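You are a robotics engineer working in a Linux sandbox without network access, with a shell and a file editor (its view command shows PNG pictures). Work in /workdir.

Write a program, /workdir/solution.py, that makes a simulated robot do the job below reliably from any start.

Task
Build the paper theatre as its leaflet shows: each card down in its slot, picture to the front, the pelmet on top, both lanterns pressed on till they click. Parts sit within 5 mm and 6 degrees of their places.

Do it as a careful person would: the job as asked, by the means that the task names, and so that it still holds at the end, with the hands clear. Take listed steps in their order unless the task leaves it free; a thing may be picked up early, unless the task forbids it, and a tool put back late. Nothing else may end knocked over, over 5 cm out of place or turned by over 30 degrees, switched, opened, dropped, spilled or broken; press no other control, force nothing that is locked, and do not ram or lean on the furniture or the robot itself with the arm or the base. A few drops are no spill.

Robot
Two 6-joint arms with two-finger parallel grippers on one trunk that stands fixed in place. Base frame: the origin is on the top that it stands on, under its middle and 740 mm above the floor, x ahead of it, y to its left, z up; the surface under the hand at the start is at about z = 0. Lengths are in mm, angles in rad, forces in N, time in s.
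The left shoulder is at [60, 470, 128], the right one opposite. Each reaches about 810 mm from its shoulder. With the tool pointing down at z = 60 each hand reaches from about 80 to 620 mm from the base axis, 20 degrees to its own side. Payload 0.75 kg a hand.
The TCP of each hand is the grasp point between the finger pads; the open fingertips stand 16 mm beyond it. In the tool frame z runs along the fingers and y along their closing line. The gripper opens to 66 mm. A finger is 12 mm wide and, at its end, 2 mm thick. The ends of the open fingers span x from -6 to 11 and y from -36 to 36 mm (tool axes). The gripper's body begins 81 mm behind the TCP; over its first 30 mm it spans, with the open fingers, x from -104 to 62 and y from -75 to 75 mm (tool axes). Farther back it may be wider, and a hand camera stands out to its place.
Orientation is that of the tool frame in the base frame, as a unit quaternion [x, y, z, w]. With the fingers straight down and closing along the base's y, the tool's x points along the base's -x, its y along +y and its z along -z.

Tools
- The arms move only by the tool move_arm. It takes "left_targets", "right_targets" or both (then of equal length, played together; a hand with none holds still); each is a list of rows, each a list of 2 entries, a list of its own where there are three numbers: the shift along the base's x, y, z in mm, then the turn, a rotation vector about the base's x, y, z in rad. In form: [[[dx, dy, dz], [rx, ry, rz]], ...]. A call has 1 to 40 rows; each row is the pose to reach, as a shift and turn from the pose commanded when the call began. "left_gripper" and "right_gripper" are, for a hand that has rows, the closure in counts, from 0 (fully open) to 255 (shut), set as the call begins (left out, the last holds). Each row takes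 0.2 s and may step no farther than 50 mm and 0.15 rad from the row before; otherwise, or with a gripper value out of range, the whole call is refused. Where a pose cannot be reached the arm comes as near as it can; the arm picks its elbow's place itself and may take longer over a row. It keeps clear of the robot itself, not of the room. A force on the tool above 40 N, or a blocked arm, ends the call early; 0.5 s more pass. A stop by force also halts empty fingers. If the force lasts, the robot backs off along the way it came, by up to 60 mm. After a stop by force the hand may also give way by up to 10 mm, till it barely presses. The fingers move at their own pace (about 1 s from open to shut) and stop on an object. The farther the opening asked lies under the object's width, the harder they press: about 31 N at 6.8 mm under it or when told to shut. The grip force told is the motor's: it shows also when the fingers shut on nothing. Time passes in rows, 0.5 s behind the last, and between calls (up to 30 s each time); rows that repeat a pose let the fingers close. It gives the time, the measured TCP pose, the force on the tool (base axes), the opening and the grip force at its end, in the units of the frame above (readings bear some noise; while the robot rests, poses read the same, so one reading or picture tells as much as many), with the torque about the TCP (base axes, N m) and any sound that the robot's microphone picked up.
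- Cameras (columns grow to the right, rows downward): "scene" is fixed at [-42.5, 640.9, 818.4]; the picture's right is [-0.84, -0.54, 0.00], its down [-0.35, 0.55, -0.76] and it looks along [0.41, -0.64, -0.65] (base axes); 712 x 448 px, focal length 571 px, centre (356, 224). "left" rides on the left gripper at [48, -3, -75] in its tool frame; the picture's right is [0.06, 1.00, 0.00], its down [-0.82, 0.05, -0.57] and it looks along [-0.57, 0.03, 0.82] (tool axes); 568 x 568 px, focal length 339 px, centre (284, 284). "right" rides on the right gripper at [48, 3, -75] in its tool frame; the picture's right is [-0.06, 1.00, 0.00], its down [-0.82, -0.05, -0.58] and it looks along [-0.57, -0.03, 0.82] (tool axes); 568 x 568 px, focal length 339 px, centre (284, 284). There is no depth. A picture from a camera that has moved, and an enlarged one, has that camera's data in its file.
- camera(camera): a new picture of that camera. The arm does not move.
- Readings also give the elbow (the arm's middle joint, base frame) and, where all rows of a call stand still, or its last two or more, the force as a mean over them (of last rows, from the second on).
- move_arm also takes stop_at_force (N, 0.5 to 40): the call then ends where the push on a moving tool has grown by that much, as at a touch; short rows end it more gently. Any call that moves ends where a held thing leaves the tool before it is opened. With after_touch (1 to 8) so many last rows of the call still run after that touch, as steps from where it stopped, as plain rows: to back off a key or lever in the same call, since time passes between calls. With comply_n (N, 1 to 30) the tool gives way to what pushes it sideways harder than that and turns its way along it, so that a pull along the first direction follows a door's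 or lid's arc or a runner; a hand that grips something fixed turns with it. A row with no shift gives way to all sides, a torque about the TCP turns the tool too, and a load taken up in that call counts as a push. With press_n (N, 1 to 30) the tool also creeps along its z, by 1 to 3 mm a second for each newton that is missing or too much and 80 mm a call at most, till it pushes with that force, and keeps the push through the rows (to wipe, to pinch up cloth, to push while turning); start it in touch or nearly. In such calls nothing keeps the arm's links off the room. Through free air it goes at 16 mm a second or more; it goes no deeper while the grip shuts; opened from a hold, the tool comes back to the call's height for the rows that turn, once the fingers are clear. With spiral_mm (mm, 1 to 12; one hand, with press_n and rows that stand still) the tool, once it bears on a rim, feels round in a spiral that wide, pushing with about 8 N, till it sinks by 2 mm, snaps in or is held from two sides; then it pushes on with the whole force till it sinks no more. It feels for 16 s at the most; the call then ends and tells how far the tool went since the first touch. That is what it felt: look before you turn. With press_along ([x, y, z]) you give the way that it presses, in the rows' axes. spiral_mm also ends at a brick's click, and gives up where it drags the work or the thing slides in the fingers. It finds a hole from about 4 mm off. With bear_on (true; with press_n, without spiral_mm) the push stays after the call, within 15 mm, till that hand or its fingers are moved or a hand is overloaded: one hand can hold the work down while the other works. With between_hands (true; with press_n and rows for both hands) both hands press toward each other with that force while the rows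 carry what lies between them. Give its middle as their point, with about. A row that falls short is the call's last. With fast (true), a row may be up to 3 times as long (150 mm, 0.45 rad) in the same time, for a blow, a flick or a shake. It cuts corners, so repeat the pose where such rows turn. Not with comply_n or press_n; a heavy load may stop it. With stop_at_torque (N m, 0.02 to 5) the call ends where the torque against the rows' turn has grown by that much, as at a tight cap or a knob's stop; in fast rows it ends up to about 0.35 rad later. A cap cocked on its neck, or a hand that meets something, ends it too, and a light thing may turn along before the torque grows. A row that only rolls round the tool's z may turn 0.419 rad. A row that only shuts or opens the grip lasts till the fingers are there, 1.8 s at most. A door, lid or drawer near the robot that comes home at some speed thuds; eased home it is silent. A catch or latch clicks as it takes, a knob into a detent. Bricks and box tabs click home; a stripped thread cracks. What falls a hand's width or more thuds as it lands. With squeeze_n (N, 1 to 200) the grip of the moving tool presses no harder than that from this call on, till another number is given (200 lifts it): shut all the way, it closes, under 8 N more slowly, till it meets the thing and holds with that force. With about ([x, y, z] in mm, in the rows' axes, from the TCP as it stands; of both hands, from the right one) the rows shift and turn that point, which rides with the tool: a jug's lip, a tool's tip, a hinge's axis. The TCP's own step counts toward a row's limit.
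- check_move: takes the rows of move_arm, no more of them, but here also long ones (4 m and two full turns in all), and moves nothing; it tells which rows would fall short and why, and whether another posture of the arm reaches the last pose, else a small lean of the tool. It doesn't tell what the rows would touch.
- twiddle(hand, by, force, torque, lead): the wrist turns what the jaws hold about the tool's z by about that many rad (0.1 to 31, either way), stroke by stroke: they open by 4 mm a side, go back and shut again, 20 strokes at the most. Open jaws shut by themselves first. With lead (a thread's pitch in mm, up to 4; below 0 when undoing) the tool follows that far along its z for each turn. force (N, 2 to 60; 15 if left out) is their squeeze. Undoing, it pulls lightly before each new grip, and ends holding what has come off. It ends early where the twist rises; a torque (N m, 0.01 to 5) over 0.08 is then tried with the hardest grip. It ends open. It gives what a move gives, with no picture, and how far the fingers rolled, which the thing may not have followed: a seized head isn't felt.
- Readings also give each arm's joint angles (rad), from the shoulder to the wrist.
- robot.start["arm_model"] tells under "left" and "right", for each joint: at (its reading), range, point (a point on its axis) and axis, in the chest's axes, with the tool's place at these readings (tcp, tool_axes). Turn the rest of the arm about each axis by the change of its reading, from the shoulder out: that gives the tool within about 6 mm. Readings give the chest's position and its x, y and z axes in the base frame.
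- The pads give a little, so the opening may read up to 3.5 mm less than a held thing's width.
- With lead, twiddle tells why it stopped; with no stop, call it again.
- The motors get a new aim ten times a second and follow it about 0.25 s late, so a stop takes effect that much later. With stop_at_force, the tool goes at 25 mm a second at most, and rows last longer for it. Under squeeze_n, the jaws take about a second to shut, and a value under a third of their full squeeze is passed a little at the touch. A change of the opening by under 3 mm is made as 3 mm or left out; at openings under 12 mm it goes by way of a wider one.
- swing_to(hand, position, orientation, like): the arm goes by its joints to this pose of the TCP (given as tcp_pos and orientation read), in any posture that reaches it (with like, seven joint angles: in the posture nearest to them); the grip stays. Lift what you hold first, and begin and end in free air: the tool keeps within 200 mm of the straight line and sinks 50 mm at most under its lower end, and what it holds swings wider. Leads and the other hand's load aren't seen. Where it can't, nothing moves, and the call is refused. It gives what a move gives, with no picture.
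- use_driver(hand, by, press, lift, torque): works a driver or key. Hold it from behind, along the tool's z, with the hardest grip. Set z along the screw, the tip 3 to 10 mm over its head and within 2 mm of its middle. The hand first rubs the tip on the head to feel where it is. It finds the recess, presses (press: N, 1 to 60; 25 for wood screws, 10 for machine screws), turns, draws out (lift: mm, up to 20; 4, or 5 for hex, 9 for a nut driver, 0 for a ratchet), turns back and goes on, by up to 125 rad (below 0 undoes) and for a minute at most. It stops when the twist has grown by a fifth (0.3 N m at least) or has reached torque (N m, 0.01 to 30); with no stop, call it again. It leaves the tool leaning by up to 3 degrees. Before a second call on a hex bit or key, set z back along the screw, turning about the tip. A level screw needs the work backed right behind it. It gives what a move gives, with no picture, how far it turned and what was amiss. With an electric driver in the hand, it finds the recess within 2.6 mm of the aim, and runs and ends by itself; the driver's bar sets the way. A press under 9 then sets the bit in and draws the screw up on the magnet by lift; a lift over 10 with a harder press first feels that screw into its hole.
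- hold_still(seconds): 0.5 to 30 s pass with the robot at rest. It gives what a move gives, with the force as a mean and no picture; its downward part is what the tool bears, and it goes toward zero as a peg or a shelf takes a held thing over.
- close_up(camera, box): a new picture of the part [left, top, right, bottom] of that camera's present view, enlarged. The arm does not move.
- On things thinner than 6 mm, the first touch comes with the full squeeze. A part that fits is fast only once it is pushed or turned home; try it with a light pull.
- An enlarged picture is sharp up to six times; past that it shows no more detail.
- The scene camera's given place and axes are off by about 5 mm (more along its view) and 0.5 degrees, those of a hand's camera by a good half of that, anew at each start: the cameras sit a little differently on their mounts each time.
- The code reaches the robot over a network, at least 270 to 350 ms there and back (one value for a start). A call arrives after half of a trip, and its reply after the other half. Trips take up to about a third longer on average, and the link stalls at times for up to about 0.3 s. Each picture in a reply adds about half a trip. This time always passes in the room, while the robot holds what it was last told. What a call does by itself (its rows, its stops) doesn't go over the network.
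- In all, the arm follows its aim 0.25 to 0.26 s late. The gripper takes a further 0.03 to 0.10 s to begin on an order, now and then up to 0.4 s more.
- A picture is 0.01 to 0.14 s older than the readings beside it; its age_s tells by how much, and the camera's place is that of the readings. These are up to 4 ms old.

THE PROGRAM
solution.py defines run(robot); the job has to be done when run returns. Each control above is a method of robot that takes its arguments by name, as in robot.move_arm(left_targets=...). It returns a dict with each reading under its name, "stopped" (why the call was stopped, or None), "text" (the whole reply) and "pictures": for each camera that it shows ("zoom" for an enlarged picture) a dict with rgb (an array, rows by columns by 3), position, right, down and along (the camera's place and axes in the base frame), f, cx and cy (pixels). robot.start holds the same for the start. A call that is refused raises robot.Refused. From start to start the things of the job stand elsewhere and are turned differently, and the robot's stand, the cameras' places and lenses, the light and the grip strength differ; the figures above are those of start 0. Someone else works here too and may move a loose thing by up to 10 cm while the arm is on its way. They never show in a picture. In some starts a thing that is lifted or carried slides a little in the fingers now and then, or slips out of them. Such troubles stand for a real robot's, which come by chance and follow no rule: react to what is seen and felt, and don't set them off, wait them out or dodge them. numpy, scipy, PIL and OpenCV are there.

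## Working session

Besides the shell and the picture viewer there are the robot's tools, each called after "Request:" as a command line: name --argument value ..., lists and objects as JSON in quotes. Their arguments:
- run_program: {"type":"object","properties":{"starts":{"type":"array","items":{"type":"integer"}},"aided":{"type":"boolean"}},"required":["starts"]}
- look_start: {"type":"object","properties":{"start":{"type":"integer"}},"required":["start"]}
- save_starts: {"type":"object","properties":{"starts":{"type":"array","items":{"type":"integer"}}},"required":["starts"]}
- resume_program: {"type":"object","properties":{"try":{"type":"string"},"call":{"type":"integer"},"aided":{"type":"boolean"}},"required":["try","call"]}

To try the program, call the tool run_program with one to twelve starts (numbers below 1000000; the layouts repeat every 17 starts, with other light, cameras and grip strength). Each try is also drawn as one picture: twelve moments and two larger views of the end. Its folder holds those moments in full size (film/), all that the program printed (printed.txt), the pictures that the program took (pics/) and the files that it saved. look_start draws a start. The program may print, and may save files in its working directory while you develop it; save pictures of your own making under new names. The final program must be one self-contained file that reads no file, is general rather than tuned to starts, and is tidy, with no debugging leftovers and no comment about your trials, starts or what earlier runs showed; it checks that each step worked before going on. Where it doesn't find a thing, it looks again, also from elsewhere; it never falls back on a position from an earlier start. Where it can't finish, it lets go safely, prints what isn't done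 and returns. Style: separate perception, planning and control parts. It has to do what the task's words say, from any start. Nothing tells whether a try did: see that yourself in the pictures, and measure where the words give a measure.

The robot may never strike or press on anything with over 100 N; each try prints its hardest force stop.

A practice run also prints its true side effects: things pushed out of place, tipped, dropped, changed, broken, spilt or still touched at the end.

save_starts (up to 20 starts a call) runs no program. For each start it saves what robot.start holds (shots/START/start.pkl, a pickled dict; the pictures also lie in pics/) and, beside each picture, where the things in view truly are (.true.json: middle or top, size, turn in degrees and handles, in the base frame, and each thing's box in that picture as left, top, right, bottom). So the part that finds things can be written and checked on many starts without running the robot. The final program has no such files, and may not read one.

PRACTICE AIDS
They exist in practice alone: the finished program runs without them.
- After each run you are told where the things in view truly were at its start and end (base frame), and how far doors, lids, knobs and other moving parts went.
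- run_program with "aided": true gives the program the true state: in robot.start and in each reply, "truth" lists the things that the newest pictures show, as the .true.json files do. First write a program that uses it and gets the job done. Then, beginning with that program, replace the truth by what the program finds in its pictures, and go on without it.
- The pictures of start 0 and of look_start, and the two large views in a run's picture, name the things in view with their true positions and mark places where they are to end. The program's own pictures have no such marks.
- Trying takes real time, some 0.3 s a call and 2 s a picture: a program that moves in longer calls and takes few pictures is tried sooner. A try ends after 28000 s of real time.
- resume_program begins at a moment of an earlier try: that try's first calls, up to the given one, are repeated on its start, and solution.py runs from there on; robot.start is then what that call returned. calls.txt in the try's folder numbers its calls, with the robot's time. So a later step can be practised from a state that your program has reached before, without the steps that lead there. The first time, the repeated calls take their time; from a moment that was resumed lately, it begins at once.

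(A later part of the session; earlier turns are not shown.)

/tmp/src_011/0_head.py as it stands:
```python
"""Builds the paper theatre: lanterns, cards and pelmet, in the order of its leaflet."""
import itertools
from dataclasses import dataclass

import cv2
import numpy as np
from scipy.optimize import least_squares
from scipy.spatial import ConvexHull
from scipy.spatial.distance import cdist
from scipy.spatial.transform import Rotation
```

```bash
cd /workdir && ls && wc -l src/*.py && cat src/0_head.py src/a_geometry.py src/b_chain.py src/c_solid.py
```

```text
dev
pics
runs
shots
solution.py
src
start0
view
   11 src/0_head.py
   56 src/a_geometry.py
   41 src/b_chain.py
   74 src/c_solid.py
  150 src/d_kit.py
  148 src/e_vision.py
  165 src/f_percept.py
  242 src/g_plan.py
  161 src/h_control.py
  119 src/i_crew.py
  148 src/j_job.py
 1315 total
"""Builds the paper theatre: lanterns, cards and pelmet, in the order of its leaflet."""
import functools
import itertools
from dataclasses import dataclass

import cv2
import numpy as np
from scipy.optimize import least_squares
from scipy.spatial import ConvexHull
from scipy.spatial.distance import cdist
from scipy.spatial.transform import Rotation
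# ======================================================================================================
# Geometry: poses are 4 x 4 matrices, lengths in mm, angles in rad
# ======================================================================================================

X, Y, Z = np.eye(3)


def turn(rotvec):
    return cv2.Rodrigues(np.asarray(rotvec, float))[0]


def rotvec_of(rotation):
    return Rotation.from_matrix(rotation).as_rotvec()


def pose(position=(0, 0, 0), rotation=np.eye(3)):
    matrix = np.eye(4)
    matrix[:3, :3], matrix[:3, 3] = rotation, position
    return matrix


def twist(six):
    """The pose given by a shift and a rotation vector."""
    return pose(six[:3], turn(six[3:]))


def inverse(matrix):
    return pose(-matrix[:3, :3].T @ matrix[:3, 3], matrix[:3, :3].T)


def apply(matrix, points):
    return np.asarray(points, float) @ matrix[:3, :3].T + matrix[:3, 3]


def nudged(matrix, six):
    """The pose shifted along, and turned about, the outer frame's axes."""
    return pose(matrix[:3, 3] + six[:3], turn(six[3:]) @ matrix[:3, :3])


def shifted(matrix, shift):
    return pose(matrix[:3, 3] + shift, matrix[:3, :3])


def gap(start, end):
    """The nudge that leads from one pose to another."""
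    return np.r_[end[:3, 3] - start[:3, 3], rotvec_of(end[:3, :3] @ start[:3, :3].T)]


def unit(vectors):
    vectors = np.asarray(vectors, float)
    return vectors / np.maximum(np.linalg.norm(vectors, axis=-1, keepdims=True), 1e-9)


def spread(shift, angle_deg):
    """Six standard deviations: of a shift in mm and of a turn in degrees."""
    return np.r_[np.broadcast_to(shift, 3), np.radians(np.broadcast_to(angle_deg, 3))].astype(float)
class Chain:
    """The kinematics of one arm, as its motors read it."""

    def __init__(self, model, chest):
        moving = [i for i, axis in enumerate(model['axis']) if np.any(axis)]
        self.moving = moving
        self.rest = np.array(model['at'])[moving]
        self.limits = np.array(model['range'])[moving]
        self.points = apply(chest, np.array(model['point'])[moving])
        self.axes = unit(np.array(model['axis'])[moving]) @ chest[:3, :3].T
        self.home = chest @ pose(model['tcp'], Rotation.from_matrix(np.array(model['tool_axes']).T).as_matrix())

    def walk(self, joints):
        """The tool's pose, and each joint's place and axis."""
        carry, points, axes = np.eye(4), [], []
        for point, axis, angle in zip(self.points, self.axes, joints - self.rest):
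            points.append(apply(carry, point))
            axes.append(carry[:3, :3] @ axis)
            rotation = turn(axis * angle)
            carry = carry @ pose(point - rotation @ point, rotation)
        return carry @ self.home, np.array(points), np.array(axes)

    def forward(self, joints):
        return self.walk(joints)[0]

    def jacobian(self, joints):
        tool, points, axes = self.walk(joints)
        return tool, np.c_[np.cross(axes, tool[:3, 3] - points), axes].T

    def solve(self, target, seed):
        """The joint angles near the seed that reach the target, or None."""
        joints, scale = np.array(seed, float), np.r_[1, 1, 1, 200, 200, 200]
        for _ in range(40):
            tool, jacobian = self.jacobian(joints)
            error, jacobian = gap(tool, target) * scale, jacobian * scale[:, None]
            if np.abs(error).max() < 0.01:
                return joints
            step = np.linalg.solve(jacobian.T @ jacobian + np.eye(6), jacobian.T @ error)
            step *= min(1.0, 0.3 / np.abs(step).max())
            joints = np.clip(joints + step, self.limits[:, 0], self.limits[:, 1])
        return None
@dataclass
class Solid:
    """A convex body."""
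    planes: np.ndarray
    corners: np.ndarray

    @staticmethod
    def round(points):
        hull = ConvexHull(np.asarray(points, float))
        return Solid(np.unique(hull.equations.round(3), axis=0), hull.points[hull.vertices])

    def moved(self, matrix):
        return Solid(self.planes @ inverse(matrix), apply(matrix, self.corners))

    def skin(self, step):
        """Points along the body's edges and across its faces."""
        pairs = {tuple(sorted(pair)) for face in ConvexHull(self.corners).simplices
                 for pair in itertools.combinations(face, 2)}
        points = np.r_[self.corners, Edges.of([self.corners[list(pair)] for pair in pairs], step).points]
        return points[np.unique((points / step).round(), axis=0, return_index=True)[1]]

    def distance(self, points, limit):
        """How far the nearest of the points is, up to the limit."""
        near = points[((points > self.corners.min(0) - limit) & (points < self.corners.max(0) + limit)).all(1)]
        return (near @ self.planes[:, :3].T + self.planes[:, 3]).max(1).min(initial=limit)

    def hides(self, eye, points, margin):
        """Whether the body, grown by the margin, stands between the eye and each point."""
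        room = margin - self.planes[:, :3] @ eye - self.planes[:, 3]
        rate = (points - eye) @ self.planes[:, :3].T
        crossing = room / np.where(np.abs(rate) < 1e-9, 1e-9, rate)
        enters = np.where(rate < 0, crossing, 0).max(1)
        leaves = np.where(rate >= 0, crossing, 1).min(1)
        return np.maximum(enters, 0) < np.minimum(leaves, 1)


def box(x, y, z):
    return np.array(list(itertools.product(x, y, z)), float)


@dataclass
class Edges:
    """Points on edges, with the edges' directions. Seen from outside, the darker side lies to the left."""
    points: np.ndarray
    along: np.ndarray
    floor: np.ndarray

    @staticmethod
    def of(lines, step, floor=0.0):
        """Samples polylines. The floor is the share of the bright side's tone under which all counts as dark."""
        points, along = [], []
        for line in lines:
            line = np.asarray(line, float)
            for start, end in zip(line, line[1:]):
                count = max(1, round(np.linalg.norm(end - start) / step))
                points += [start + (end - start) * (i + 0.5) / count for i in range(count)]
                along += [unit(end - start)] * count
        return Edges(np.array(points), np.array(along), np.full(len(points), floor))

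    def __add__(self, other):
        return Edges(np.r_[self.points, other.points], np.r_[self.along, other.along], np.r_[self.floor, other.floor])

    def __getitem__(self, chosen):
        return Edges(self.points[chosen], self.along[chosen], self.floor[chosen])

    def __len__(self):
        return len(self.points)

    def seen_from(self, eye, solids, margin=1.5):
        hidden = [solid.hides(eye, self.points, margin) for solid in solids]
        return ~np.any(hidden, axis=0) if hidden else np.ones(len(self), bool)

    def moved(self, matrix):
        return Edges(apply(matrix, self.points), self.along @ matrix[:3, :3].T, self.floor)
```

```bash
cd /workdir && cat src/d_kit.py src/e_vision.py
```

```text
# ======================================================================================================
# The kit and the hand. A card's frame lies at the middle of its shoulders, with its picture toward -x.
# Outlines are given as (right, up) on the picture; a board's frame lies at the middle of its top.
# ======================================================================================================

TAB_DEPTH = 12.0
STAGE_TOP, RACK_TOP = 22.0, 16.0


def on_face(line, x):
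    return np.array([(x, -right, up) for right, up in line], float)


def closed(line):
    return line + line[:1]


def symmetric(right_half):
    return closed(right_half + [(-right, up) for right, up in right_half[::-1]])


def grass(half_width):
    return [(half_width, 0), (half_width, 3), (half_width - 4, 5.2)]


class Card:
    """A kind of card: its painted outlines, the length of its tab and where fingertips may take it."""

    def __init__(self, name, paint, tab, grips, thickness=3.0):
        self.name, self.tab, self.grips, self.thickness = name, tab, on_face(grips, 0), thickness
        self.opening = thickness + 11
        outline = np.vstack(paint)
        self.height = outline[:, 1].max()
        self.edges = Edges.of([on_face(line, -self.thickness / 2) for line in paint], np.ptp(outline, axis=0).sum() / 70)
        faces = np.r_[on_face(outline, -self.thickness / 2), on_face(outline, self.thickness / 2)]
        self.solid = Solid.round(faces)
        self.skin = np.r_[self.solid.skin(8), box([0], [-tab / 2, 0, tab / 2], [-TAB_DEPTH])]


FLOWER_BED = Card('flower bed', [symmetric([
    (56, 0), (56, 11), (53.6, 15.7), (48, 17.8), (42.7, 16), (39.5, 18.8), (36, 19.7), (32.5, 18.8), (29.4, 16.1),
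    (24, 17.8), (18.6, 16.1), (15.5, 18.8), (12, 19.7), (8.5, 18.8), (5.4, 16.1), (1.5, 17.6)])],
    90, [(0, 7), (-24, 7), (24, 7)])
GOOSE = Card('goose', [
    [(-5, 5.8), (-12, 5.2), (-16, 3), (-16, 0)] + grass(16) + [(3, 5.9), (2.9, 11.6), (5, 12.4), (9.7, 15.6), (12.1, 21),
     (12.6, 27), (11.6, 34), (11.3, 41), (11.9, 45), (18.4, 46.4), (13.2, 48.9), (11.7, 51.4), (8.8, 52.4), (5.3, 50.7),
     (3.2, 47), (3.4, 38), (3, 30.6), (1.4, 27.8), (-4, 26.6), (-12, 26.3), (-18.6, 27.1), (-16.3, 20.4), (-12.2, 15.1),
     (-4.9, 11.6), (-5, 5.8)],
    closed([(-13, 23.6), (-9, 18.5), (-4, 16.3), (0, 16), (3.5, 18), (5, 21.3), (2, 23.5), (-4, 24.7)]),
    [(1.1, 11.3), (1.1, 5.9), (-3.1, 5.9), (-3.1, 11.3)]],
    24, [(7.5, 30)])
OWL = Card('owl', [symmetric(grass(16) + [
    (6.1, 5.7), (6.1, 9.4), (10, 12.5), (12.6, 17.2), (14.5, 15.9), (17.5, 16), (19.2, 19.5), (18.7, 24), (16.3, 29),
    (12.8, 31.2), (10.8, 35.2), (6.8, 39.2), (1.1, 53.3), (2.4, 55.5), (1.2, 57.7)])],
    26, [(0, 32)])
CAKE = Card('cake', [symmetric([
    (13, 0), (13, 3), (3, 3), (3, 11.8), (20, 11.8), (20, 15), (17, 15), (17, 29.7), (12, 29.7), (12, 42.7),
    (7.5, 42.7), (7.5, 52.7), (1.3, 52.7), (1.3, 62), (2, 65.5), (0.7, 68.5)])],
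    20, [(0, 38)])
HILLS = Card('hills', [closed([
    (-84, 0), (84, 0), (84, 38.7), (73, 42.2), (60, 44.8), (45, 45.8), (30, 44.7), (16, 41.5), (4, 37), (-6, 44),
    (-17, 49.3), (-30, 52.8), (-42, 53.7), (-56, 52.5), (-70, 48.2), (-84, 40)])],
    130, [(-40, 36), (42, 30), (-60, 34), (62, 28)])
FIR = Card('fir tree', [symmetric(grass(16.2) + [
    (3, 6), (3, 15.3), (22.6, 16.8), (11.2, 34.2), (19.2, 35), (9.9, 51.5), (15.2, 52.2), (7.8, 67.8), (10.7, 68.3),
    (0.1, 99.8)])],
    28, [(0, 72)])
BLOSSOM = Card('blossom tree', [closed([(-4.7, 5.9), (-10.2, 5.2), (-14.2, 3), (-14.2, 0)] + grass(14.2) + [
    (4.7, 5.9), (3.2, 20), (3.1, 50.4), (9.3, 50), (14.3, 51.8), (17.8, 57), (17.8, 62.7), (14.7, 68.3), (14.2, 76),
    (15.8, 79.5), (16.2, 85.2), (13, 90.4), (7.4, 93.3), (2.4, 92.5), (-1.9, 89.9), (-7.6, 90), (-11.9, 88.8),
    (-15.9, 85.2), (-16.9, 79.5), (-15.2, 74), (-14.9, 67), (-17.8, 60.8), (-17.6, 55.2), (-14.4, 50.2), (-8.8, 48),
    (-3.1, 49), (-3.2, 20)])],
    22, [(0, 74), (0, 80)])
SKY = Card('night sky', [symmetric([(84, 0), (84, 111), (82, 116), (77, 118)])], 150, [(0, 98), (-45, 98), (45, 98)])
DRAPE = [(-11.2, 0), (11.2, 0), (9.5, 12), (7, 25), (3, 36), (2.4, 40), (2.7, 44), (5.5, 51), (13, 66), (20, 84),
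         (24.5, 98), (26.6, 109), (26.8, 122), (-11.2, 122)]
LEFT_CURTAIN = Card('left curtain', [closed(DRAPE)], 18, [(5, 102)])
RIGHT_CURTAIN = Card('right curtain', [closed([(-right, up) for right, up in DRAPE[::-1]])], 18, [(-5, 102)])
PELMET = Card('pelmet', [symmetric([(100, 0), (100, 14), (43, 14), (38, 21), (25, 27), (10, 29.6)])], 200, [(0, 13)], 11.0)
PELMET_SLOT = (-35, 0)

# The leaflet's cards in its order: the kind, its rack and its slot there, and its slot on the stage.
CARD_STEPS = [
    (FLOWER_BED, 0, (-85, 0), (-36, 0)),
    (GOOSE, 0, (-35, -70), (-12, 25)),
    (OWL, 0, (-35, 70), (-12, -25)),
    (CAKE, 0, (-35, 0), (12, 0)),
    (HILLS, 0, (20, 0), (36, 0)),
    (FIR, 1, (20, 0), (12, 50)),
    (FIR, 1, (85, -75), (12, -50)),
    (BLOSSOM, 1, (20, 70), (-12, 70)),
    (BLOSSOM, 1, (20, -70), (-12, -70)),
    (SKY, 0, (85, 0), (60, 0)),
    (LEFT_CURTAIN, 1, (85, 5), (-60, 83)),
    (RIGHT_CURTAIN, 1, (85, 75), (-60, -83)),
]
PEGS = [(-60, 34), (-60, -34)]


def slot_rim(card, x, y):
    half = card.tab / 2
    sides = [[(x + sign * 2.9, y - sign * half, 0), (x + sign * 2.9, y + sign * half, 0)] for sign in (1, -1)]
    ends = [[(x + sign * across, y + sign * (half + 1.8), 0) for across in (1.5, -1.5)] for sign in (1, -1)]
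    return Edges.of(sides, 6, floor=0.55) + Edges.of(ends, 1.5, floor=0.55)


class Board:
    """The stage or a rack."""

    def __init__(self, name, depth, width, height):
        self.name, self.height = name, height
        x, y = depth / 2, width / 2
        self.rim = Edges.of([closed([(-x, -y, 0), (-x, y, 0), (x, y, 0), (x, -y, 0)])], 7)
        self.solid = Solid.round(box([-x, x], [-y, y], [-height, 0]))


STAGE = Board('stage', 150, 206, STAGE_TOP)
SLOT_RIMS = functools.reduce(Edges.__add__, [slot_rim(card, *slot) for card, _, _, slot in CARD_STEPS])
RACK = Board('rack', 200, 210, RACK_TOP)

# The hand, in the tool's frame. A finger's y is counted from its place at the opening.
FINGERTIP = np.array([2.6, 0, 16])
FINGER_LINES = [[(13.4, 13.6, -12), (7.9, 2.5, 14.5)], [(6, 0.05, 16), (-1.5, 0.05, 15.8)],
                [(-2.83, 0.21, 14), (-22.4, 5.62, -40)]]
FINGER = Solid.round(np.r_[box([-2.3, 7.6], [0, 2], [16]), box([-23, 21], [5.6, 25], [-40]),
                           box([-28, 28], [7, 26], [-52]), box([-22, 22], [8, 26], [-74])])
HAND_BODY = [Solid.round(box(*sides)) for sides in (
    ([-26, 24], [-77, 77], [-100, -74]), ([-112, -35], [-30, 30], [-142, -97]), ([-40, 36], [-36, 36], [-230, -100]))]
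HAND_CAMERA = Solid.round(box([20, 64], [-14, 14], [-94, -72]))
FINGER_SKIN = FINGER.skin(5)
BODY_SKIN = np.vstack([solid.skin(12) for solid in HAND_BODY + [HAND_CAMERA]])
MIRROR = np.diag([1.0, -1, 1, 1])


def finger_edges(opening):
    lines = [np.array(line) + Y * opening / 2 for line in FINGER_LINES]
    return Edges.of(lines + [apply(MIRROR, line[::-1]) for line in lines], 2)


def finger_solids(tool, opening):
    return [FINGER.moved(tool @ side @ pose(Y * opening / 2)) for side in (np.eye(4), MIRROR)]


def hand_solids(tool, opening):
    return finger_solids(tool, opening) + [solid.moved(tool) for solid in HAND_BODY + [HAND_CAMERA]]


def hand_skin(opening):
    finger = FINGER_SKIN + Y * opening / 2
    return np.r_[finger, apply(MIRROR, finger), BODY_SKIN]
# ======================================================================================================
# Perception: fitting known outlines to pictures
# ======================================================================================================

BARE_CARD = np.array([1.0, 0.83, 0.6], np.float32)   # the colour of unpainted card; any paint is darker in a channel
DIRECTIONS = 16


class View:
    """A picture and the pose of the camera that took it."""

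    def __init__(self, picture, camera):
        self.rgb = picture['rgb'].astype(np.float32)
        self.tone = (cv2.GaussianBlur(self.rgb, (0, 0), 0.7) / BARE_CARD).min(2)
        self.focal, self.centre = picture['f'], np.array([picture['cx'], picture['cy']])
        self.size = np.array(self.tone.shape[::-1])
        self.camera = camera
        self.maps = {}

    def pixels(self, local):
        """Where points of the camera's frame appear."""
        return self.centre + self.focal * local[..., :2] / np.maximum(local[..., 2:], 1.0)

    def project(self, points):
        return self.pixels(apply(inverse(self.camera), points))

    def point_at(self, pixel, height):
        """The point at this height that a pixel shows."""
        ray = self.camera[:3, :3] @ np.r_[(pixel - self.centre) / self.focal, 1]
        return self.camera[:3, 3] + ray * (height - self.camera[2, 3]) / ray[2]

    def holds(self, pixels, border=4):
        return ((pixels > border) & (pixels < self.size - border)).all(-1)

    def trace(self, edges, relative):
        """The pixels of edges that have this pose in the camera's frame, and the normals toward their bright side."""
        pixels = self.pixels(apply(relative, edges.points))
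        along = unit(self.pixels(apply(relative, edges.points + 0.1 * edges.along)) - pixels)
        return pixels, along[:, ::-1] * [-1, 1]

    def edge_maps(self, shrink):
        """For each direction, how much the shrunk picture brightens that way, smeared a little."""
        if shrink not in self.maps:
            tone = cv2.resize(self.tone, None, fx=1 / shrink, fy=1 / shrink, interpolation=cv2.INTER_AREA)
            down, right = np.gradient(tone) / (cv2.dilate(tone, np.ones((5, 5))) + 25)
            self.maps[shrink] = []
            for angle in np.arange(DIRECTIONS) * 2 * np.pi / DIRECTIONS:
                cos, sin = np.cos(angle), np.sin(angle)
                rise = (right * cos + down * sin - 0.7 * np.abs(down * cos - right * sin) - 0.01) / 0.06
                self.maps[shrink].append(cv2.GaussianBlur(np.clip(rise, 0, 1).astype(np.float32), (0, 0), 1.0))
        return self.maps[shrink]

    def search(self, outlines, reach, shrink=1):
        """Slides each traced outline over the picture. Gives for each its best score and shift."""
        reach = int(np.ceil(reach / shrink))
        side = 2 * reach + 1
        maps = [np.pad(edge_map, side) for edge_map in self.edge_maps(shrink)]
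        found = []
        for pixels, normals in outlines:
            inside = self.holds(pixels, (1 - reach) * shrink)
            corners = np.floor(pixels[inside] / shrink).astype(int) + side - reach
            turns = np.round(np.arctan2(*normals[inside].T[::-1]) * DIRECTIONS / (2 * np.pi)).astype(int)
            scores = np.zeros((side, side), np.float32)
            for (column, row), direction in zip(corners, turns % DIRECTIONS):
                scores += maps[direction][row:row + side, column:column + side]
            row, column = np.unravel_index(scores.argmax(), scores.shape)
            found.append((scores[row, column] / max(len(pixels), 1), (np.array([column, row]) - reach) * shrink))
        return found

    def snap(self, pixels, normals, floor, radius):
        """How far along each normal the picture's own edge lies, and whether there is one."""
        offsets = np.arange(-2 * radius - 2, 2 * radius + 2.01, 0.25)
        probes = pixels[:, None] + offsets[:, None] * normals[:, None] - 0.5
        sideways = (normals[:, ::-1] * [1, -1])[:, None]
        profile = sum(cv2.remap(self.tone, (probes + k * sideways).astype(np.float32), None, cv2.INTER_CUBIC,
                                borderMode=cv2.BORDER_REPLICATE) for k in (-1, 0, 1)) / 3
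        bright = profile.max(1, keepdims=True)
        profile = np.maximum(profile, floor[:, None] * bright) / (bright + 15)
        rise, offsets = np.maximum(profile[:, 8:] - profile[:, :-8], 0), offsets[4:-4]
        peak = (rise * np.exp(-0.5 * (offsets / radius) ** 2)).argmax(1)
        weight = rise ** 2 * (np.abs(offsets - offsets[peak][:, None]) <= 1.6) + 1e-12
        return (weight * offsets).sum(1) / weight.sum(1), rise[np.arange(len(peak)), peak] > 0.07


@dataclass
class Sight:
    """Edges in a view. `place` maps the unknowns to the edges' pose in the camera's frame."""
    view: View
    edges: Edges
    place: object

    def trace(self, unknowns):
        return self.view.trace(self.edges, self.place(unknowns))

    def pixels(self, unknowns):
        return self.view.pixels(apply(self.place(unknowns), self.edges.points))


@dataclass
class Fit:
    unknowns: np.ndarray
    doubt: np.ndarray    # the covariance of the unknowns
    shares: list         # for each sight, the share of its points that lie on an edge of the picture


def descend(misses, unknowns, spreads, noise):
    """A few robust Gauss-Newton steps, with a prior about zero."""
    for _ in range(4):
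        miss = misses(unknowns)
        slopes = np.array([misses(unknowns + step) - miss for step in np.diag(spreads * 1e-3)]).T * 1e3
        weight = 1 / (noise ** 2 + miss ** 2)
        doubt = np.linalg.inv(slopes.T @ (weight[:, None] * slopes) + np.eye(len(spreads)))
        unknowns = unknowns - spreads * (doubt @ (slopes.T @ (weight * miss) + unknowns / spreads))
    return unknowns, doubt * np.outer(spreads, spreads)


def refine(sights, spreads, unknowns=None, radius=4.0):
    """Draws the edges onto those of the pictures, from about this many pixels away."""
    spreads = np.asarray(spreads, float)
    unknowns = np.zeros(len(spreads)) if unknowns is None else unknowns
    for radius in np.r_[np.geomspace(radius, 1.5, 5), 1.5]:
        targets = []
        for sight in sights:
            pixels, normals = sight.trace(unknowns)
            offsets, strong = sight.view.snap(pixels, normals, sight.edges.floor, radius)
            targets.append((pixels + offsets[:, None] * normals, normals, strong & sight.view.holds(pixels)))

        def misses(values):
            return [((sight.pixels(values) - pixels) * normals).sum(1)[used]
                    for sight, (pixels, normals, used) in zip(sights, targets)]

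        unknowns, doubt = descend(lambda values: np.concatenate(misses(values)), unknowns, spreads, radius / 2.5)
    shares = [(np.abs(miss) < 1.5).sum() / max(sight.view.holds(sight.pixels(unknowns)).sum(), 1)
              for sight, miss in zip(sights, misses(unknowns))]
    return Fit(unknowns, doubt, shares)


def locate(sight, spreads, guesses, reach, shrink=1, tries=1):
    """Searches round each guess of the unknowns, within this many pixels, and refines the most promising."""
    spreads, fits = np.asarray(spreads, float), []
    found = sight.view.search([sight.trace(guess) for guess in guesses], reach, shrink)
    for index in np.argsort([-score for score, _ in found])[:tries]:
        guess = np.asarray(guesses[index], float)
        targets = sight.pixels(guess) + found[index][1]
        step, _ = descend(lambda values: (sight.pixels(guess + values) - targets).ravel(),
                          np.zeros(len(spreads)), spreads, 2.0 * reach)
        fits.append(refine([sight], spreads, guess + step, 2.5 * shrink + 1.5))
    return max(fits, key=lambda fit: fit.shares[0] * sight.view.holds(sight.pixels(fit.unknowns)).sum())
```

```bash
cd /workdir && cat src/f_percept.py src/g_plan.py
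```

```text
# ======================================================================================================
# Perception: the arms' true poses, and the things on the table
# ======================================================================================================


def placement(x, y, yaw, height):
    return pose([x, y, height], turn(Z * yaw))


def level(board, height=STAGE_TOP):
    return placement(*board[:2, 3], rotvec_of(board[:3, :3])[2], height)


class Calibration:
    """Where an arm's tool and camera truly are, given the angles that its motors read."""
    SPREADS = np.r_[[0.07] * 6, spread(3, 0.6), spread(1.5, 0.3)]

    def __init__(self, chain, mount):
        self.chain, self.mount = chain, mount
        self.adopt(np.zeros(18))

    def adopt(self, errors):
        self.offsets, self.base, self.flange = errors[:6], twist(errors[6:12]), twist(errors[12:])

    def tool(self, joints):
        return self.base @ self.chain.forward(joints + self.offsets) @ self.flange

    def camera(self, joints):
        return self.tool(joints) @ self.mount

    def joints(self, tool, seed):
        solved = self.chain.solve(inverse(self.base) @ tool @ inverse(self.flange), seed + self.offsets)
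        return None if solved is None else solved - self.offsets

    def learn_mount(self, view, opening):
        """Finds the camera's place on the hand from the outline of the fingers."""
        sight = Sight(view, finger_edges(opening), lambda error: inverse(self.mount @ twist(error)))
        fit = refine([sight], spread([2, 2, 4], 0.3), radius=14)
        if fit.shares[0] > 0.7:
            self.mount = self.mount @ twist(fit.unknowns)
        return fit.shares[0] > 0.7

    def learn_arm(self, sightings, stage):
        """Fits the arm's errors to sightings of the stage. Gives the stage's pose and each sighting's misfit."""
        guess = np.r_[stage[:2, 3], rotvec_of(stage[:3, :3])[2]]
        weights = [np.linalg.cholesky(np.linalg.inv(0.1 * doubt + np.diag(spread(0.15, 0.03) ** 2))).T
                   for _, _, doubt in sightings]

        def misfits(values):
            self.adopt(values[3:] * self.SPREADS)
            board = placement(*(guess + values[:3] * [100, 100, 1]), STAGE_TOP)
            return board, np.array([weight @ gap(np.eye(4), inverse(board @ camera) @ self.camera(joints))
                                    for (joints, camera, _), weight in zip(sightings, weights)])

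        best = least_squares(lambda values: np.r_[misfits(values)[1].ravel(), values], np.zeros(21), ftol=1e-4).x
        board, misfit = misfits(best)
        return board, np.linalg.norm(misfit, axis=1)


def visible(view, edges, where, solids):
    """Those edges of a thing at this pose that no solid hides from the camera."""
    return edges[edges.moved(where).seen_from(view.camera[:3, 3], solids)]


def sight_of(view, edges, where):
    """A sight whose unknowns shift and turn the thing in its own frame."""
    relative = inverse(view.camera) @ where
    return Sight(view, edges, lambda change: relative @ twist(change))


def pixels_per_mm(view, where):
    return view.focal / np.linalg.norm(where[:3, 3] - view.camera[:3, 3])


def planar_guesses(spacing, count, yaw_deg, heights=(0,)):
    steps = spacing * (np.arange(count) - (count - 1) / 2)
    return [np.array([x, y, z, 0, 0, yaw]) for x in steps for y in steps for z in heights
            for yaw in np.radians(3 * np.arange(-(yaw_deg // 3), yaw_deg // 3 + 1))]


def discover_stage(view, near):
    """The stage's rough pose, searched for widely by a camera whose own pose is only roughly known."""
    sight = sight_of(view, SLOT_RIMS[::2], near)
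    fit = locate(sight, spread([200, 200, 15], [4, 4, 30]), planar_guesses(110, 5, 30, (-12, 12)),
                 70 * pixels_per_mm(view, near), shrink=2, tries=6)
    in_view = view.holds(sight.pixels(fit.unknowns)).mean()
    return near @ twist(fit.unknowns) if fit.shares[0] * in_view > 0.6 else None


def sight_stage(view, stage, solids):
    """The camera's pose in the frame of the bare stage, with its covariance, or None."""
    sight = Sight(view, visible(view, SLOT_RIMS, stage, solids),
                  lambda error: inverse(view.camera @ twist(error)) @ stage)
    guesses = [np.r_[0, 0, depth, 0, 0, roll] for depth in (-12, 0, 12) for roll in np.radians(np.arange(-9, 9.1, 1.5))]
    fit = locate(sight, spread(12, 4), guesses, 70, tries=2)
    if fit.shares[0] * view.holds(sight.pixels(fit.unknowns)).sum() < 0.6 * len(SLOT_RIMS):
        return None
    return inverse(sight.place(fit.unknowns)), fit.doubt


def stage_edges(view, stage, filled):
    """The free slots, and the rim of the top: it is brighter than the stage's sides and darker than the table."""
    eye, rim = apply(inverse(stage), view.camera[:3, 3]), STAGE.rim
    facing = ((eye - rim.points) * np.cross(Z, rim.along)).sum(1) > 0
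    edges = Edges(rim.points, rim.along * np.where(facing, 1, -1)[:, None], np.where(facing, 0.7, 0))
    for card, _, _, slot in CARD_STEPS[filled:]:
        edges += slot_rim(card, *slot)
    return edges


def find_stage(view, near, filled, solids, reach=5):
    """The pose of the stage, with this many cards in it, as this camera has it, or None."""
    edges = visible(view, stage_edges(view, near, filled), near, solids)
    edges = edges[view.holds(view.project(apply(near, edges.points)), -reach * pixels_per_mm(view, near))]
    if len(edges) < 30:
        return None
    found, share = find_board(view, edges, near, reach, min(reach // 2, 21))
    note('  stage', gap(near, found) * [1, 1, 1, 57, 57, 57], share, len(edges))
    return found if share > 0.45 else None


def rack_edges(number):
    edges = RACK.rim
    for card, rack, slot, _ in CARD_STEPS:
        if rack == number:
            edges += card.edges[::4].moved(pose([*slot, 0]))
    return edges


def find_board(view, edges, near, reach, yaw_deg):
    """The pose of a level board that lies within this reach of where it is expected, and the share of it seen."""
    count = int(np.ceil(reach / 55))
    fit = locate(sight_of(view, edges, near), spread([reach, reach, 0.7], [0.15, 0.15, yaw_deg + 1]),
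                 planar_guesses(110, count, yaw_deg), min(reach, 70) * pixels_per_mm(view, near),
                 shrink=1 if count == 1 else 2, tries=count ** 2)
    found = near @ twist(fit.unknowns)
    return found, fit.shares[0] * view.holds(view.project(apply(found, edges.points))).mean()


def find_standing(view, card, near, solids):
    """The pose of a card that stands in a slot, where it may lean, and the share of it seen."""
    edges = visible(view, card.edges, near, solids)
    if len(edges) < 25:
        return near, 0.0
    guesses = [np.r_[0, 0, 0, 0, lean, 0] for lean in (-0.03, 0, 0.03)]
    fit = locate(sight_of(view, edges, near), spread([0.03, 1, 1], [0.5, 0.5, 0.03]), guesses,
                 6 * pixels_per_mm(view, near))
    return near @ twist(fit.unknowns), fit.shares[0]


def find_held(view, card, tool, hold, solids):
    """The pose of a card in the tool's frame, and the share of it seen. It can slide and swing between the fingers."""
    pinch = apply(inverse(hold), FINGERTIP)
    relative = inverse(view.camera) @ tool @ hold

    def slid(change):
        return pose(pinch + [0, change[0], change[1]], turn(X * change[2])) @ pose(-pinch)

    edges = visible(view, card.edges, tool @ hold, solids)
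    if len(edges) < 25:
        return hold, 0.0
    guesses = [np.array([0, 0, swing]) for swing in np.radians(np.arange(-20, 20.1, 2))]
    fit = locate(Sight(view, edges, lambda change: relative @ slid(change)), [8, 8, 0.2], guesses,
                 14 * pixels_per_mm(view, tool @ hold), shrink=2, tries=2)
    return hold @ slid(fit.unknowns), fit.shares[0]
# ======================================================================================================
# Planning: where things are, how to take them and where to look from
# ======================================================================================================

ARM_SIGN = {'left': 1, 'right': -1}
FULL_OPENING = 66.0
HOVER = 4.0             # between a part and its place, before it goes in
HEADROOM = 20.0         # between a travelling hand and the tallest thing
ELBOW_ROOM = 555.0      # how far to either side an elbow may go, for the sake of the walls
TRUNK = Solid.round([(40 * np.cos(angle), 40 * np.sin(angle), z) for angle in np.arange(8) * np.pi / 4 for z in (0, 900)])
FIXTURES = [TRUNK] + [Solid.round(box(*sides)) for sides in (
    ([-500, 1000], [-1000, 1000], [-50, 0]), ([-500, 1000], [640, 700], [0, 900]), ([-500, 1000], [-700, -640], [0, 900]),
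    ([-60, 150], [380, 560], [0, 170]), ([-60, 150], [-560, -380], [0, 170]))]


class Trouble(Exception):
    """A step could not be done."""


@dataclass(eq=False)
class Thing:
    """A board on the table, or a part and the board that it stands on."""
    kind: object
    local: np.ndarray
    board: object = None

    @property
    def pose(self):
        return self.local if self.board is None else self.board.pose @ self.local

    @property
    def solid(self):
        return self.kind.solid.moved(self.pose)


class World:
    def __init__(self):
        self.stage, self.cards, self.pelmet, self.things, self.surveyed = None, [], None, [], False

    def solids(self, *without):
        return [thing.solid for thing in self.things if thing not in without]

    def obstacles(self, *without):
        return FIXTURES + self.solids(*without)

    def cards_on_stage(self):
        return sum(card.board is self.stage for card in self.cards)

    def ceiling(self):
        tallest = max(card.height for card, *_ in CARD_STEPS) + STAGE_TOP
        return max([tallest] + [solid.corners[:, 2].max() for solid in self.solids()]) + HEADROOM


def clearance(points, solids, limit=25.0):
    return min(solid.distance(points, limit) for solid in solids)


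def between(start, end, step):
    """Poses along the straight way, without the first."""
    way = gap(start, end)
    count = max(1, int(np.ceil(max(np.linalg.norm(way[:3]), 300 * np.linalg.norm(way[3:])) / step)))
    return [nudged(start, way * i / count) for i in range(1, count + 1)]


def swept(skin, poses, step=15.0):
    along = poses[:1] + [at for start, end in zip(poses, poses[1:]) for at in between(start, end, step)]
    return np.vstack([apply(at, skin) for at in along])


def raised(tool, ceiling):
    """The tool's pose, straight up from this one, at which the whole hand is over the ceiling."""
    return shifted(tool, Z * max(0.0, ceiling - apply(tool, FINGERTIP)[2] + 10))


def elbow_span(calibration, joints):
    return abs(calibration.chain.walk(joints)[1][2, 1])


def posture(calibration, tool):
    """The joint angles for a tool pose, with the elbow up and bent and the wrist well away from straight, or None."""
    wrist = apply(tool, [0, 0, -200]) - calibration.chain.points[0]
    waist = np.arctan2(wrist[1], wrist[0])
    roll = (waist - np.arctan2(-tool[1, 0], -tool[0, 0]) + np.pi) % (2 * np.pi) - np.pi
    mirror = np.sign(calibration.chain.axes[0, 2])
    joints = calibration.joints(tool, np.array([mirror * waist, 0, 1.6, 0, 1.4, mirror * np.clip(roll, -2.8, 2.8)]))
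    if joints is None or joints[2] < 0.55 or joints[4] < 0.3 or abs(joints[3]) > 1.6:
        return None
    limits = calibration.chain.limits
    within = (joints > limits[:, 0] + 0.12).all() and (joints < limits[:, 1] - 0.12).all()
    return joints if within and elbow_span(calibration, joints) < ELBOW_ROOM else None


def arm_points(calibration, joints):
    """A sparse cloud over the hand and along the arm's links."""
    _, places, _ = calibration.chain.walk(joints)
    links = np.r_[np.linspace(places[1], places[2], 5), np.linspace(places[2], places[4], 8)]
    return np.r_[links, apply(calibration.tool(joints), hand_skin(FULL_OPENING)[::12])]


def apart(points, others):
    return cdist(points, others).min(initial=np.inf) > 65


def straight(calibration, joints, tools, step):
    """The joint angles that take the tool through these poses in straight lines."""
    path = []
    for start, end in zip([calibration.tool(joints)] + tools, tools):
        for tool in between(start, end, step):
            joints = calibration.joints(tool, joints)
            if joints is None:
                raise Trouble('an arm cannot reach that far')
            path.append(joints)
    return path


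def route(world, calibration, start, goal):
    """The joint angles that take an empty hand from one posture to another, over everything where it has to."""
    obstacles, skin = world.obstacles(), hand_skin(FULL_OPENING)
    ends = [calibration.tool(start), calibration.tool(goal)]
    room = min([25] + [clearance(apply(tool, skin), obstacles, 35) - 8 for tool in ends])
    span = max(ELBOW_ROOM, elbow_span(calibration, start)) + 8
    ceilings = [0] * world.surveyed + [world.ceiling() + extra for extra in (0, 30, 70)]
    for by_hub, ceiling in itertools.product((False, True), ceilings):
        try:
            up, down = [[joints] + straight(calibration, joints, [raised(tool, ceiling)], 40)
                        for joints, tool in zip((start, goal), ends)]
        except Trouble:
            continue
        halfway = (up[-1] + down[-1]) / 2
        stops = [up[-1]] + [np.r_[min(halfway[0], 0.9), -0.1, 1.6, 0, 1.6, halfway[5]]] * by_hub + [down[-1]]
        across = [joints for first, last in zip(stops, stops[1:])
                  for joints in np.linspace(first, last, int(np.abs(first - last).max() / 0.11) + 3)]
        path = up + across + down[::-1]
        if (clearance(swept(skin, [calibration.tool(joints) for joints in across], 30), obstacles) >= max(room, 12)
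                and max(elbow_span(calibration, joints) for joints in path) < span):
            return [joints for before, joints in zip(path, path[1:]) if np.abs(joints - before).max() > 1e-4] or [goal]
    raise Trouble('an arm has no clear way')


def looking(calibration, target, azimuth_deg, elevation_deg, distance, lift_deg=0.0, roll_deg=0.0):
    """The tool pose whose camera sees the target from the front, or from this far round to the left of it."""
    azimuth, elevation, lift, roll = np.radians([azimuth_deg, elevation_deg, lift_deg, roll_deg])
    along = np.array([np.cos(azimuth) * np.cos(elevation), -np.sin(azimuth) * np.cos(elevation), -np.sin(elevation)])
    right = unit(np.cross(Z, along))
    rotation = np.c_[right, np.cross(along, right), along] @ turn(Z * roll) @ turn(-X * lift)
    return pose(target - along * distance, rotation) @ inverse(calibration.mount)


def free_posture(world, calibration, tool):
    """The joint angles for a pose at which the hand and arm are well clear of everything, or None."""
    hand = apply(tool, hand_skin(FULL_OPENING))
    lowest = 60 if world.surveyed else world.ceiling()
    if hand[:, 0].min() < -70 or hand[:, 2].min() < lowest or clearance(hand, world.obstacles(), 35) < 35:
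        return None
    joints = posture(calibration, tool)
    if joints is None or abs(joints[5]) > 2.4 or posture(calibration, raised(tool, world.ceiling())) is None:
        return None
    return joints if TRUNK.distance(arm_points(calibration, joints)[:13], 60) >= 60 else None


def vantages(world, calibration, edges, solids, avoid=np.zeros((0, 3))):
    """Postures from which these edges are seen well, the best first. The arm keeps clear of the points to avoid."""
    target, ranked = (edges.points.min(0) + edges.points.max(0)) / 2, []
    for azimuth, elevation, distance in itertools.product(range(-70, 71, 14), (22, 34, 48), (190, 240, 300, 370, 450)):
        eye = (looking(calibration, target, azimuth, elevation, distance) @ calibration.mount)[:3, 3]
        merit = edges.seen_from(eye, solids + [TRUNK]).mean() - (azimuth / 90) ** 2 - distance / 1500 - elevation / 250
        ranked += [(merit - abs(roll) / 1500, azimuth, elevation, distance, roll) for roll in (0, -55, 55)]
    for _, azimuth, elevation, distance, roll in sorted(ranked, reverse=True):
        tool = looking(calibration, target, azimuth, elevation, distance, 8, roll)
        eye = (tool @ calibration.mount)[:3, 3]
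        if edges.seen_from(eye, finger_solids(tool, FULL_OPENING)).mean() < 0.85:
            continue
        joints = free_posture(world, calibration, tool)
        if joints is not None and apart(arm_points(calibration, joints), avoid):
            yield joints


def survey_postures(world, calibration, sign, stage):
    """Postures that see the stage from near by, each as unlike the earlier ones as may be."""
    options = []
    for azimuth, elevation, roll in itertools.product((20, 45, 65, 80, 95, 110), (33, 43, 55, 70), (0, -40, 40)):
        tools = (looking(calibration, stage[:3, 3], sign * azimuth, elevation, distance, 10, roll)
                 for distance in (260, 300, 340, 390, 440))
        postures = (free_posture(world, calibration, tool) for tool in tools)
        options += itertools.islice((joints for joints in postures if joints is not None), 1)
    chosen = [np.mean(options, axis=0)]
    while options:
        novelty = cdist(options, chosen).min(1)
        chosen.append(options.pop(novelty.argmax() if len(chosen) > 1 else novelty.argmin()))
        yield chosen[-1]


def pinching(point, sign, tilt):
    """The tool's pose in a card's frame, with the fingertips at this point. The hand leans toward its own side."""
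    rotation = turn(-X * sign * tilt) @ np.c_[sign * Y, sign * X, -Z]
    return pose(point, rotation) @ pose(-FINGERTIP)


@dataclass
class Transfer:
    """How a part goes from where it stands to its place."""
    side: str
    hold: np.ndarray     # the part's pose in the tool's frame
    height: float        # of the part's frame while it is carried
    taking: np.ndarray = None    # clouds of where the arm passes as it takes the part, and as it places it
    placing: np.ndarray = None

    def tool(self, where):
        return where @ inverse(self.hold)

    def aloft(self, where):
        return self.tool(shifted(where, Z * (self.height - where[2, 3])))


def plan_transfer(world, calibrations, part, goal):
    """The arm, grip, tilt and carrying height that leave the most room."""
    start, others, ceiling = part.pose, world.obstacles(part), world.ceiling()
    skin, ranked = hand_skin(part.kind.opening), []
    grips = list(enumerate(part.kind.grips))
    for (side, calibration), (rank, point), tilt in itertools.product(calibrations.items(), grips, range(0, 49, 8)):
        grip = pinching(point, ARM_SIGN[side], np.radians(tilt))
        ends = [start @ grip, goal @ grip]
        postures = [posture(calibration, tool) for tool in ends + [raised(tool, ceiling) for tool in ends]]
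        if any(joints is None for joints in postures):
            continue
        room = min(clearance(swept(skin, [tool, raised(tool, ceiling)]), others, 6) for tool in ends)
        stretch = max(0.0, 1.0 - min(joints[2] for joints in postures))
        ranked.append((room - tilt / 16 - 4 * stretch - 0.3 * rank, side, grip, postures))
    for _, side, grip, postures in sorted(ranked, key=lambda entry: -entry[0]):
        transfer = Transfer(side, inverse(grip), 0.0)
        load = np.r_[skin[::3], apply(transfer.hold, part.kind.skin)]
        tallest = max(thing.solid.corners[:, 2].max() for thing in world.things if world.stage in (thing, thing.board))
        for transfer.height in np.arange(tallest + TAB_DEPTH + 22, ceiling + 45, 10):
            way = [transfer.aloft(start), transfer.aloft(goal)]
            if clearance(swept(load, way), others) >= 18:
                break
        postures += [posture(calibrations[side], tool) for tool in way]
        if all(joints is not None for joints in postures):
            clouds = [arm_points(calibrations[side], joints) for joints in postures]
            transfer.taking, transfer.placing = np.vstack(clouds[::2]), np.vstack(clouds[1::2])
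            return transfer
    raise Trouble(f'neither arm can take the {part.kind.name} to its place')
```

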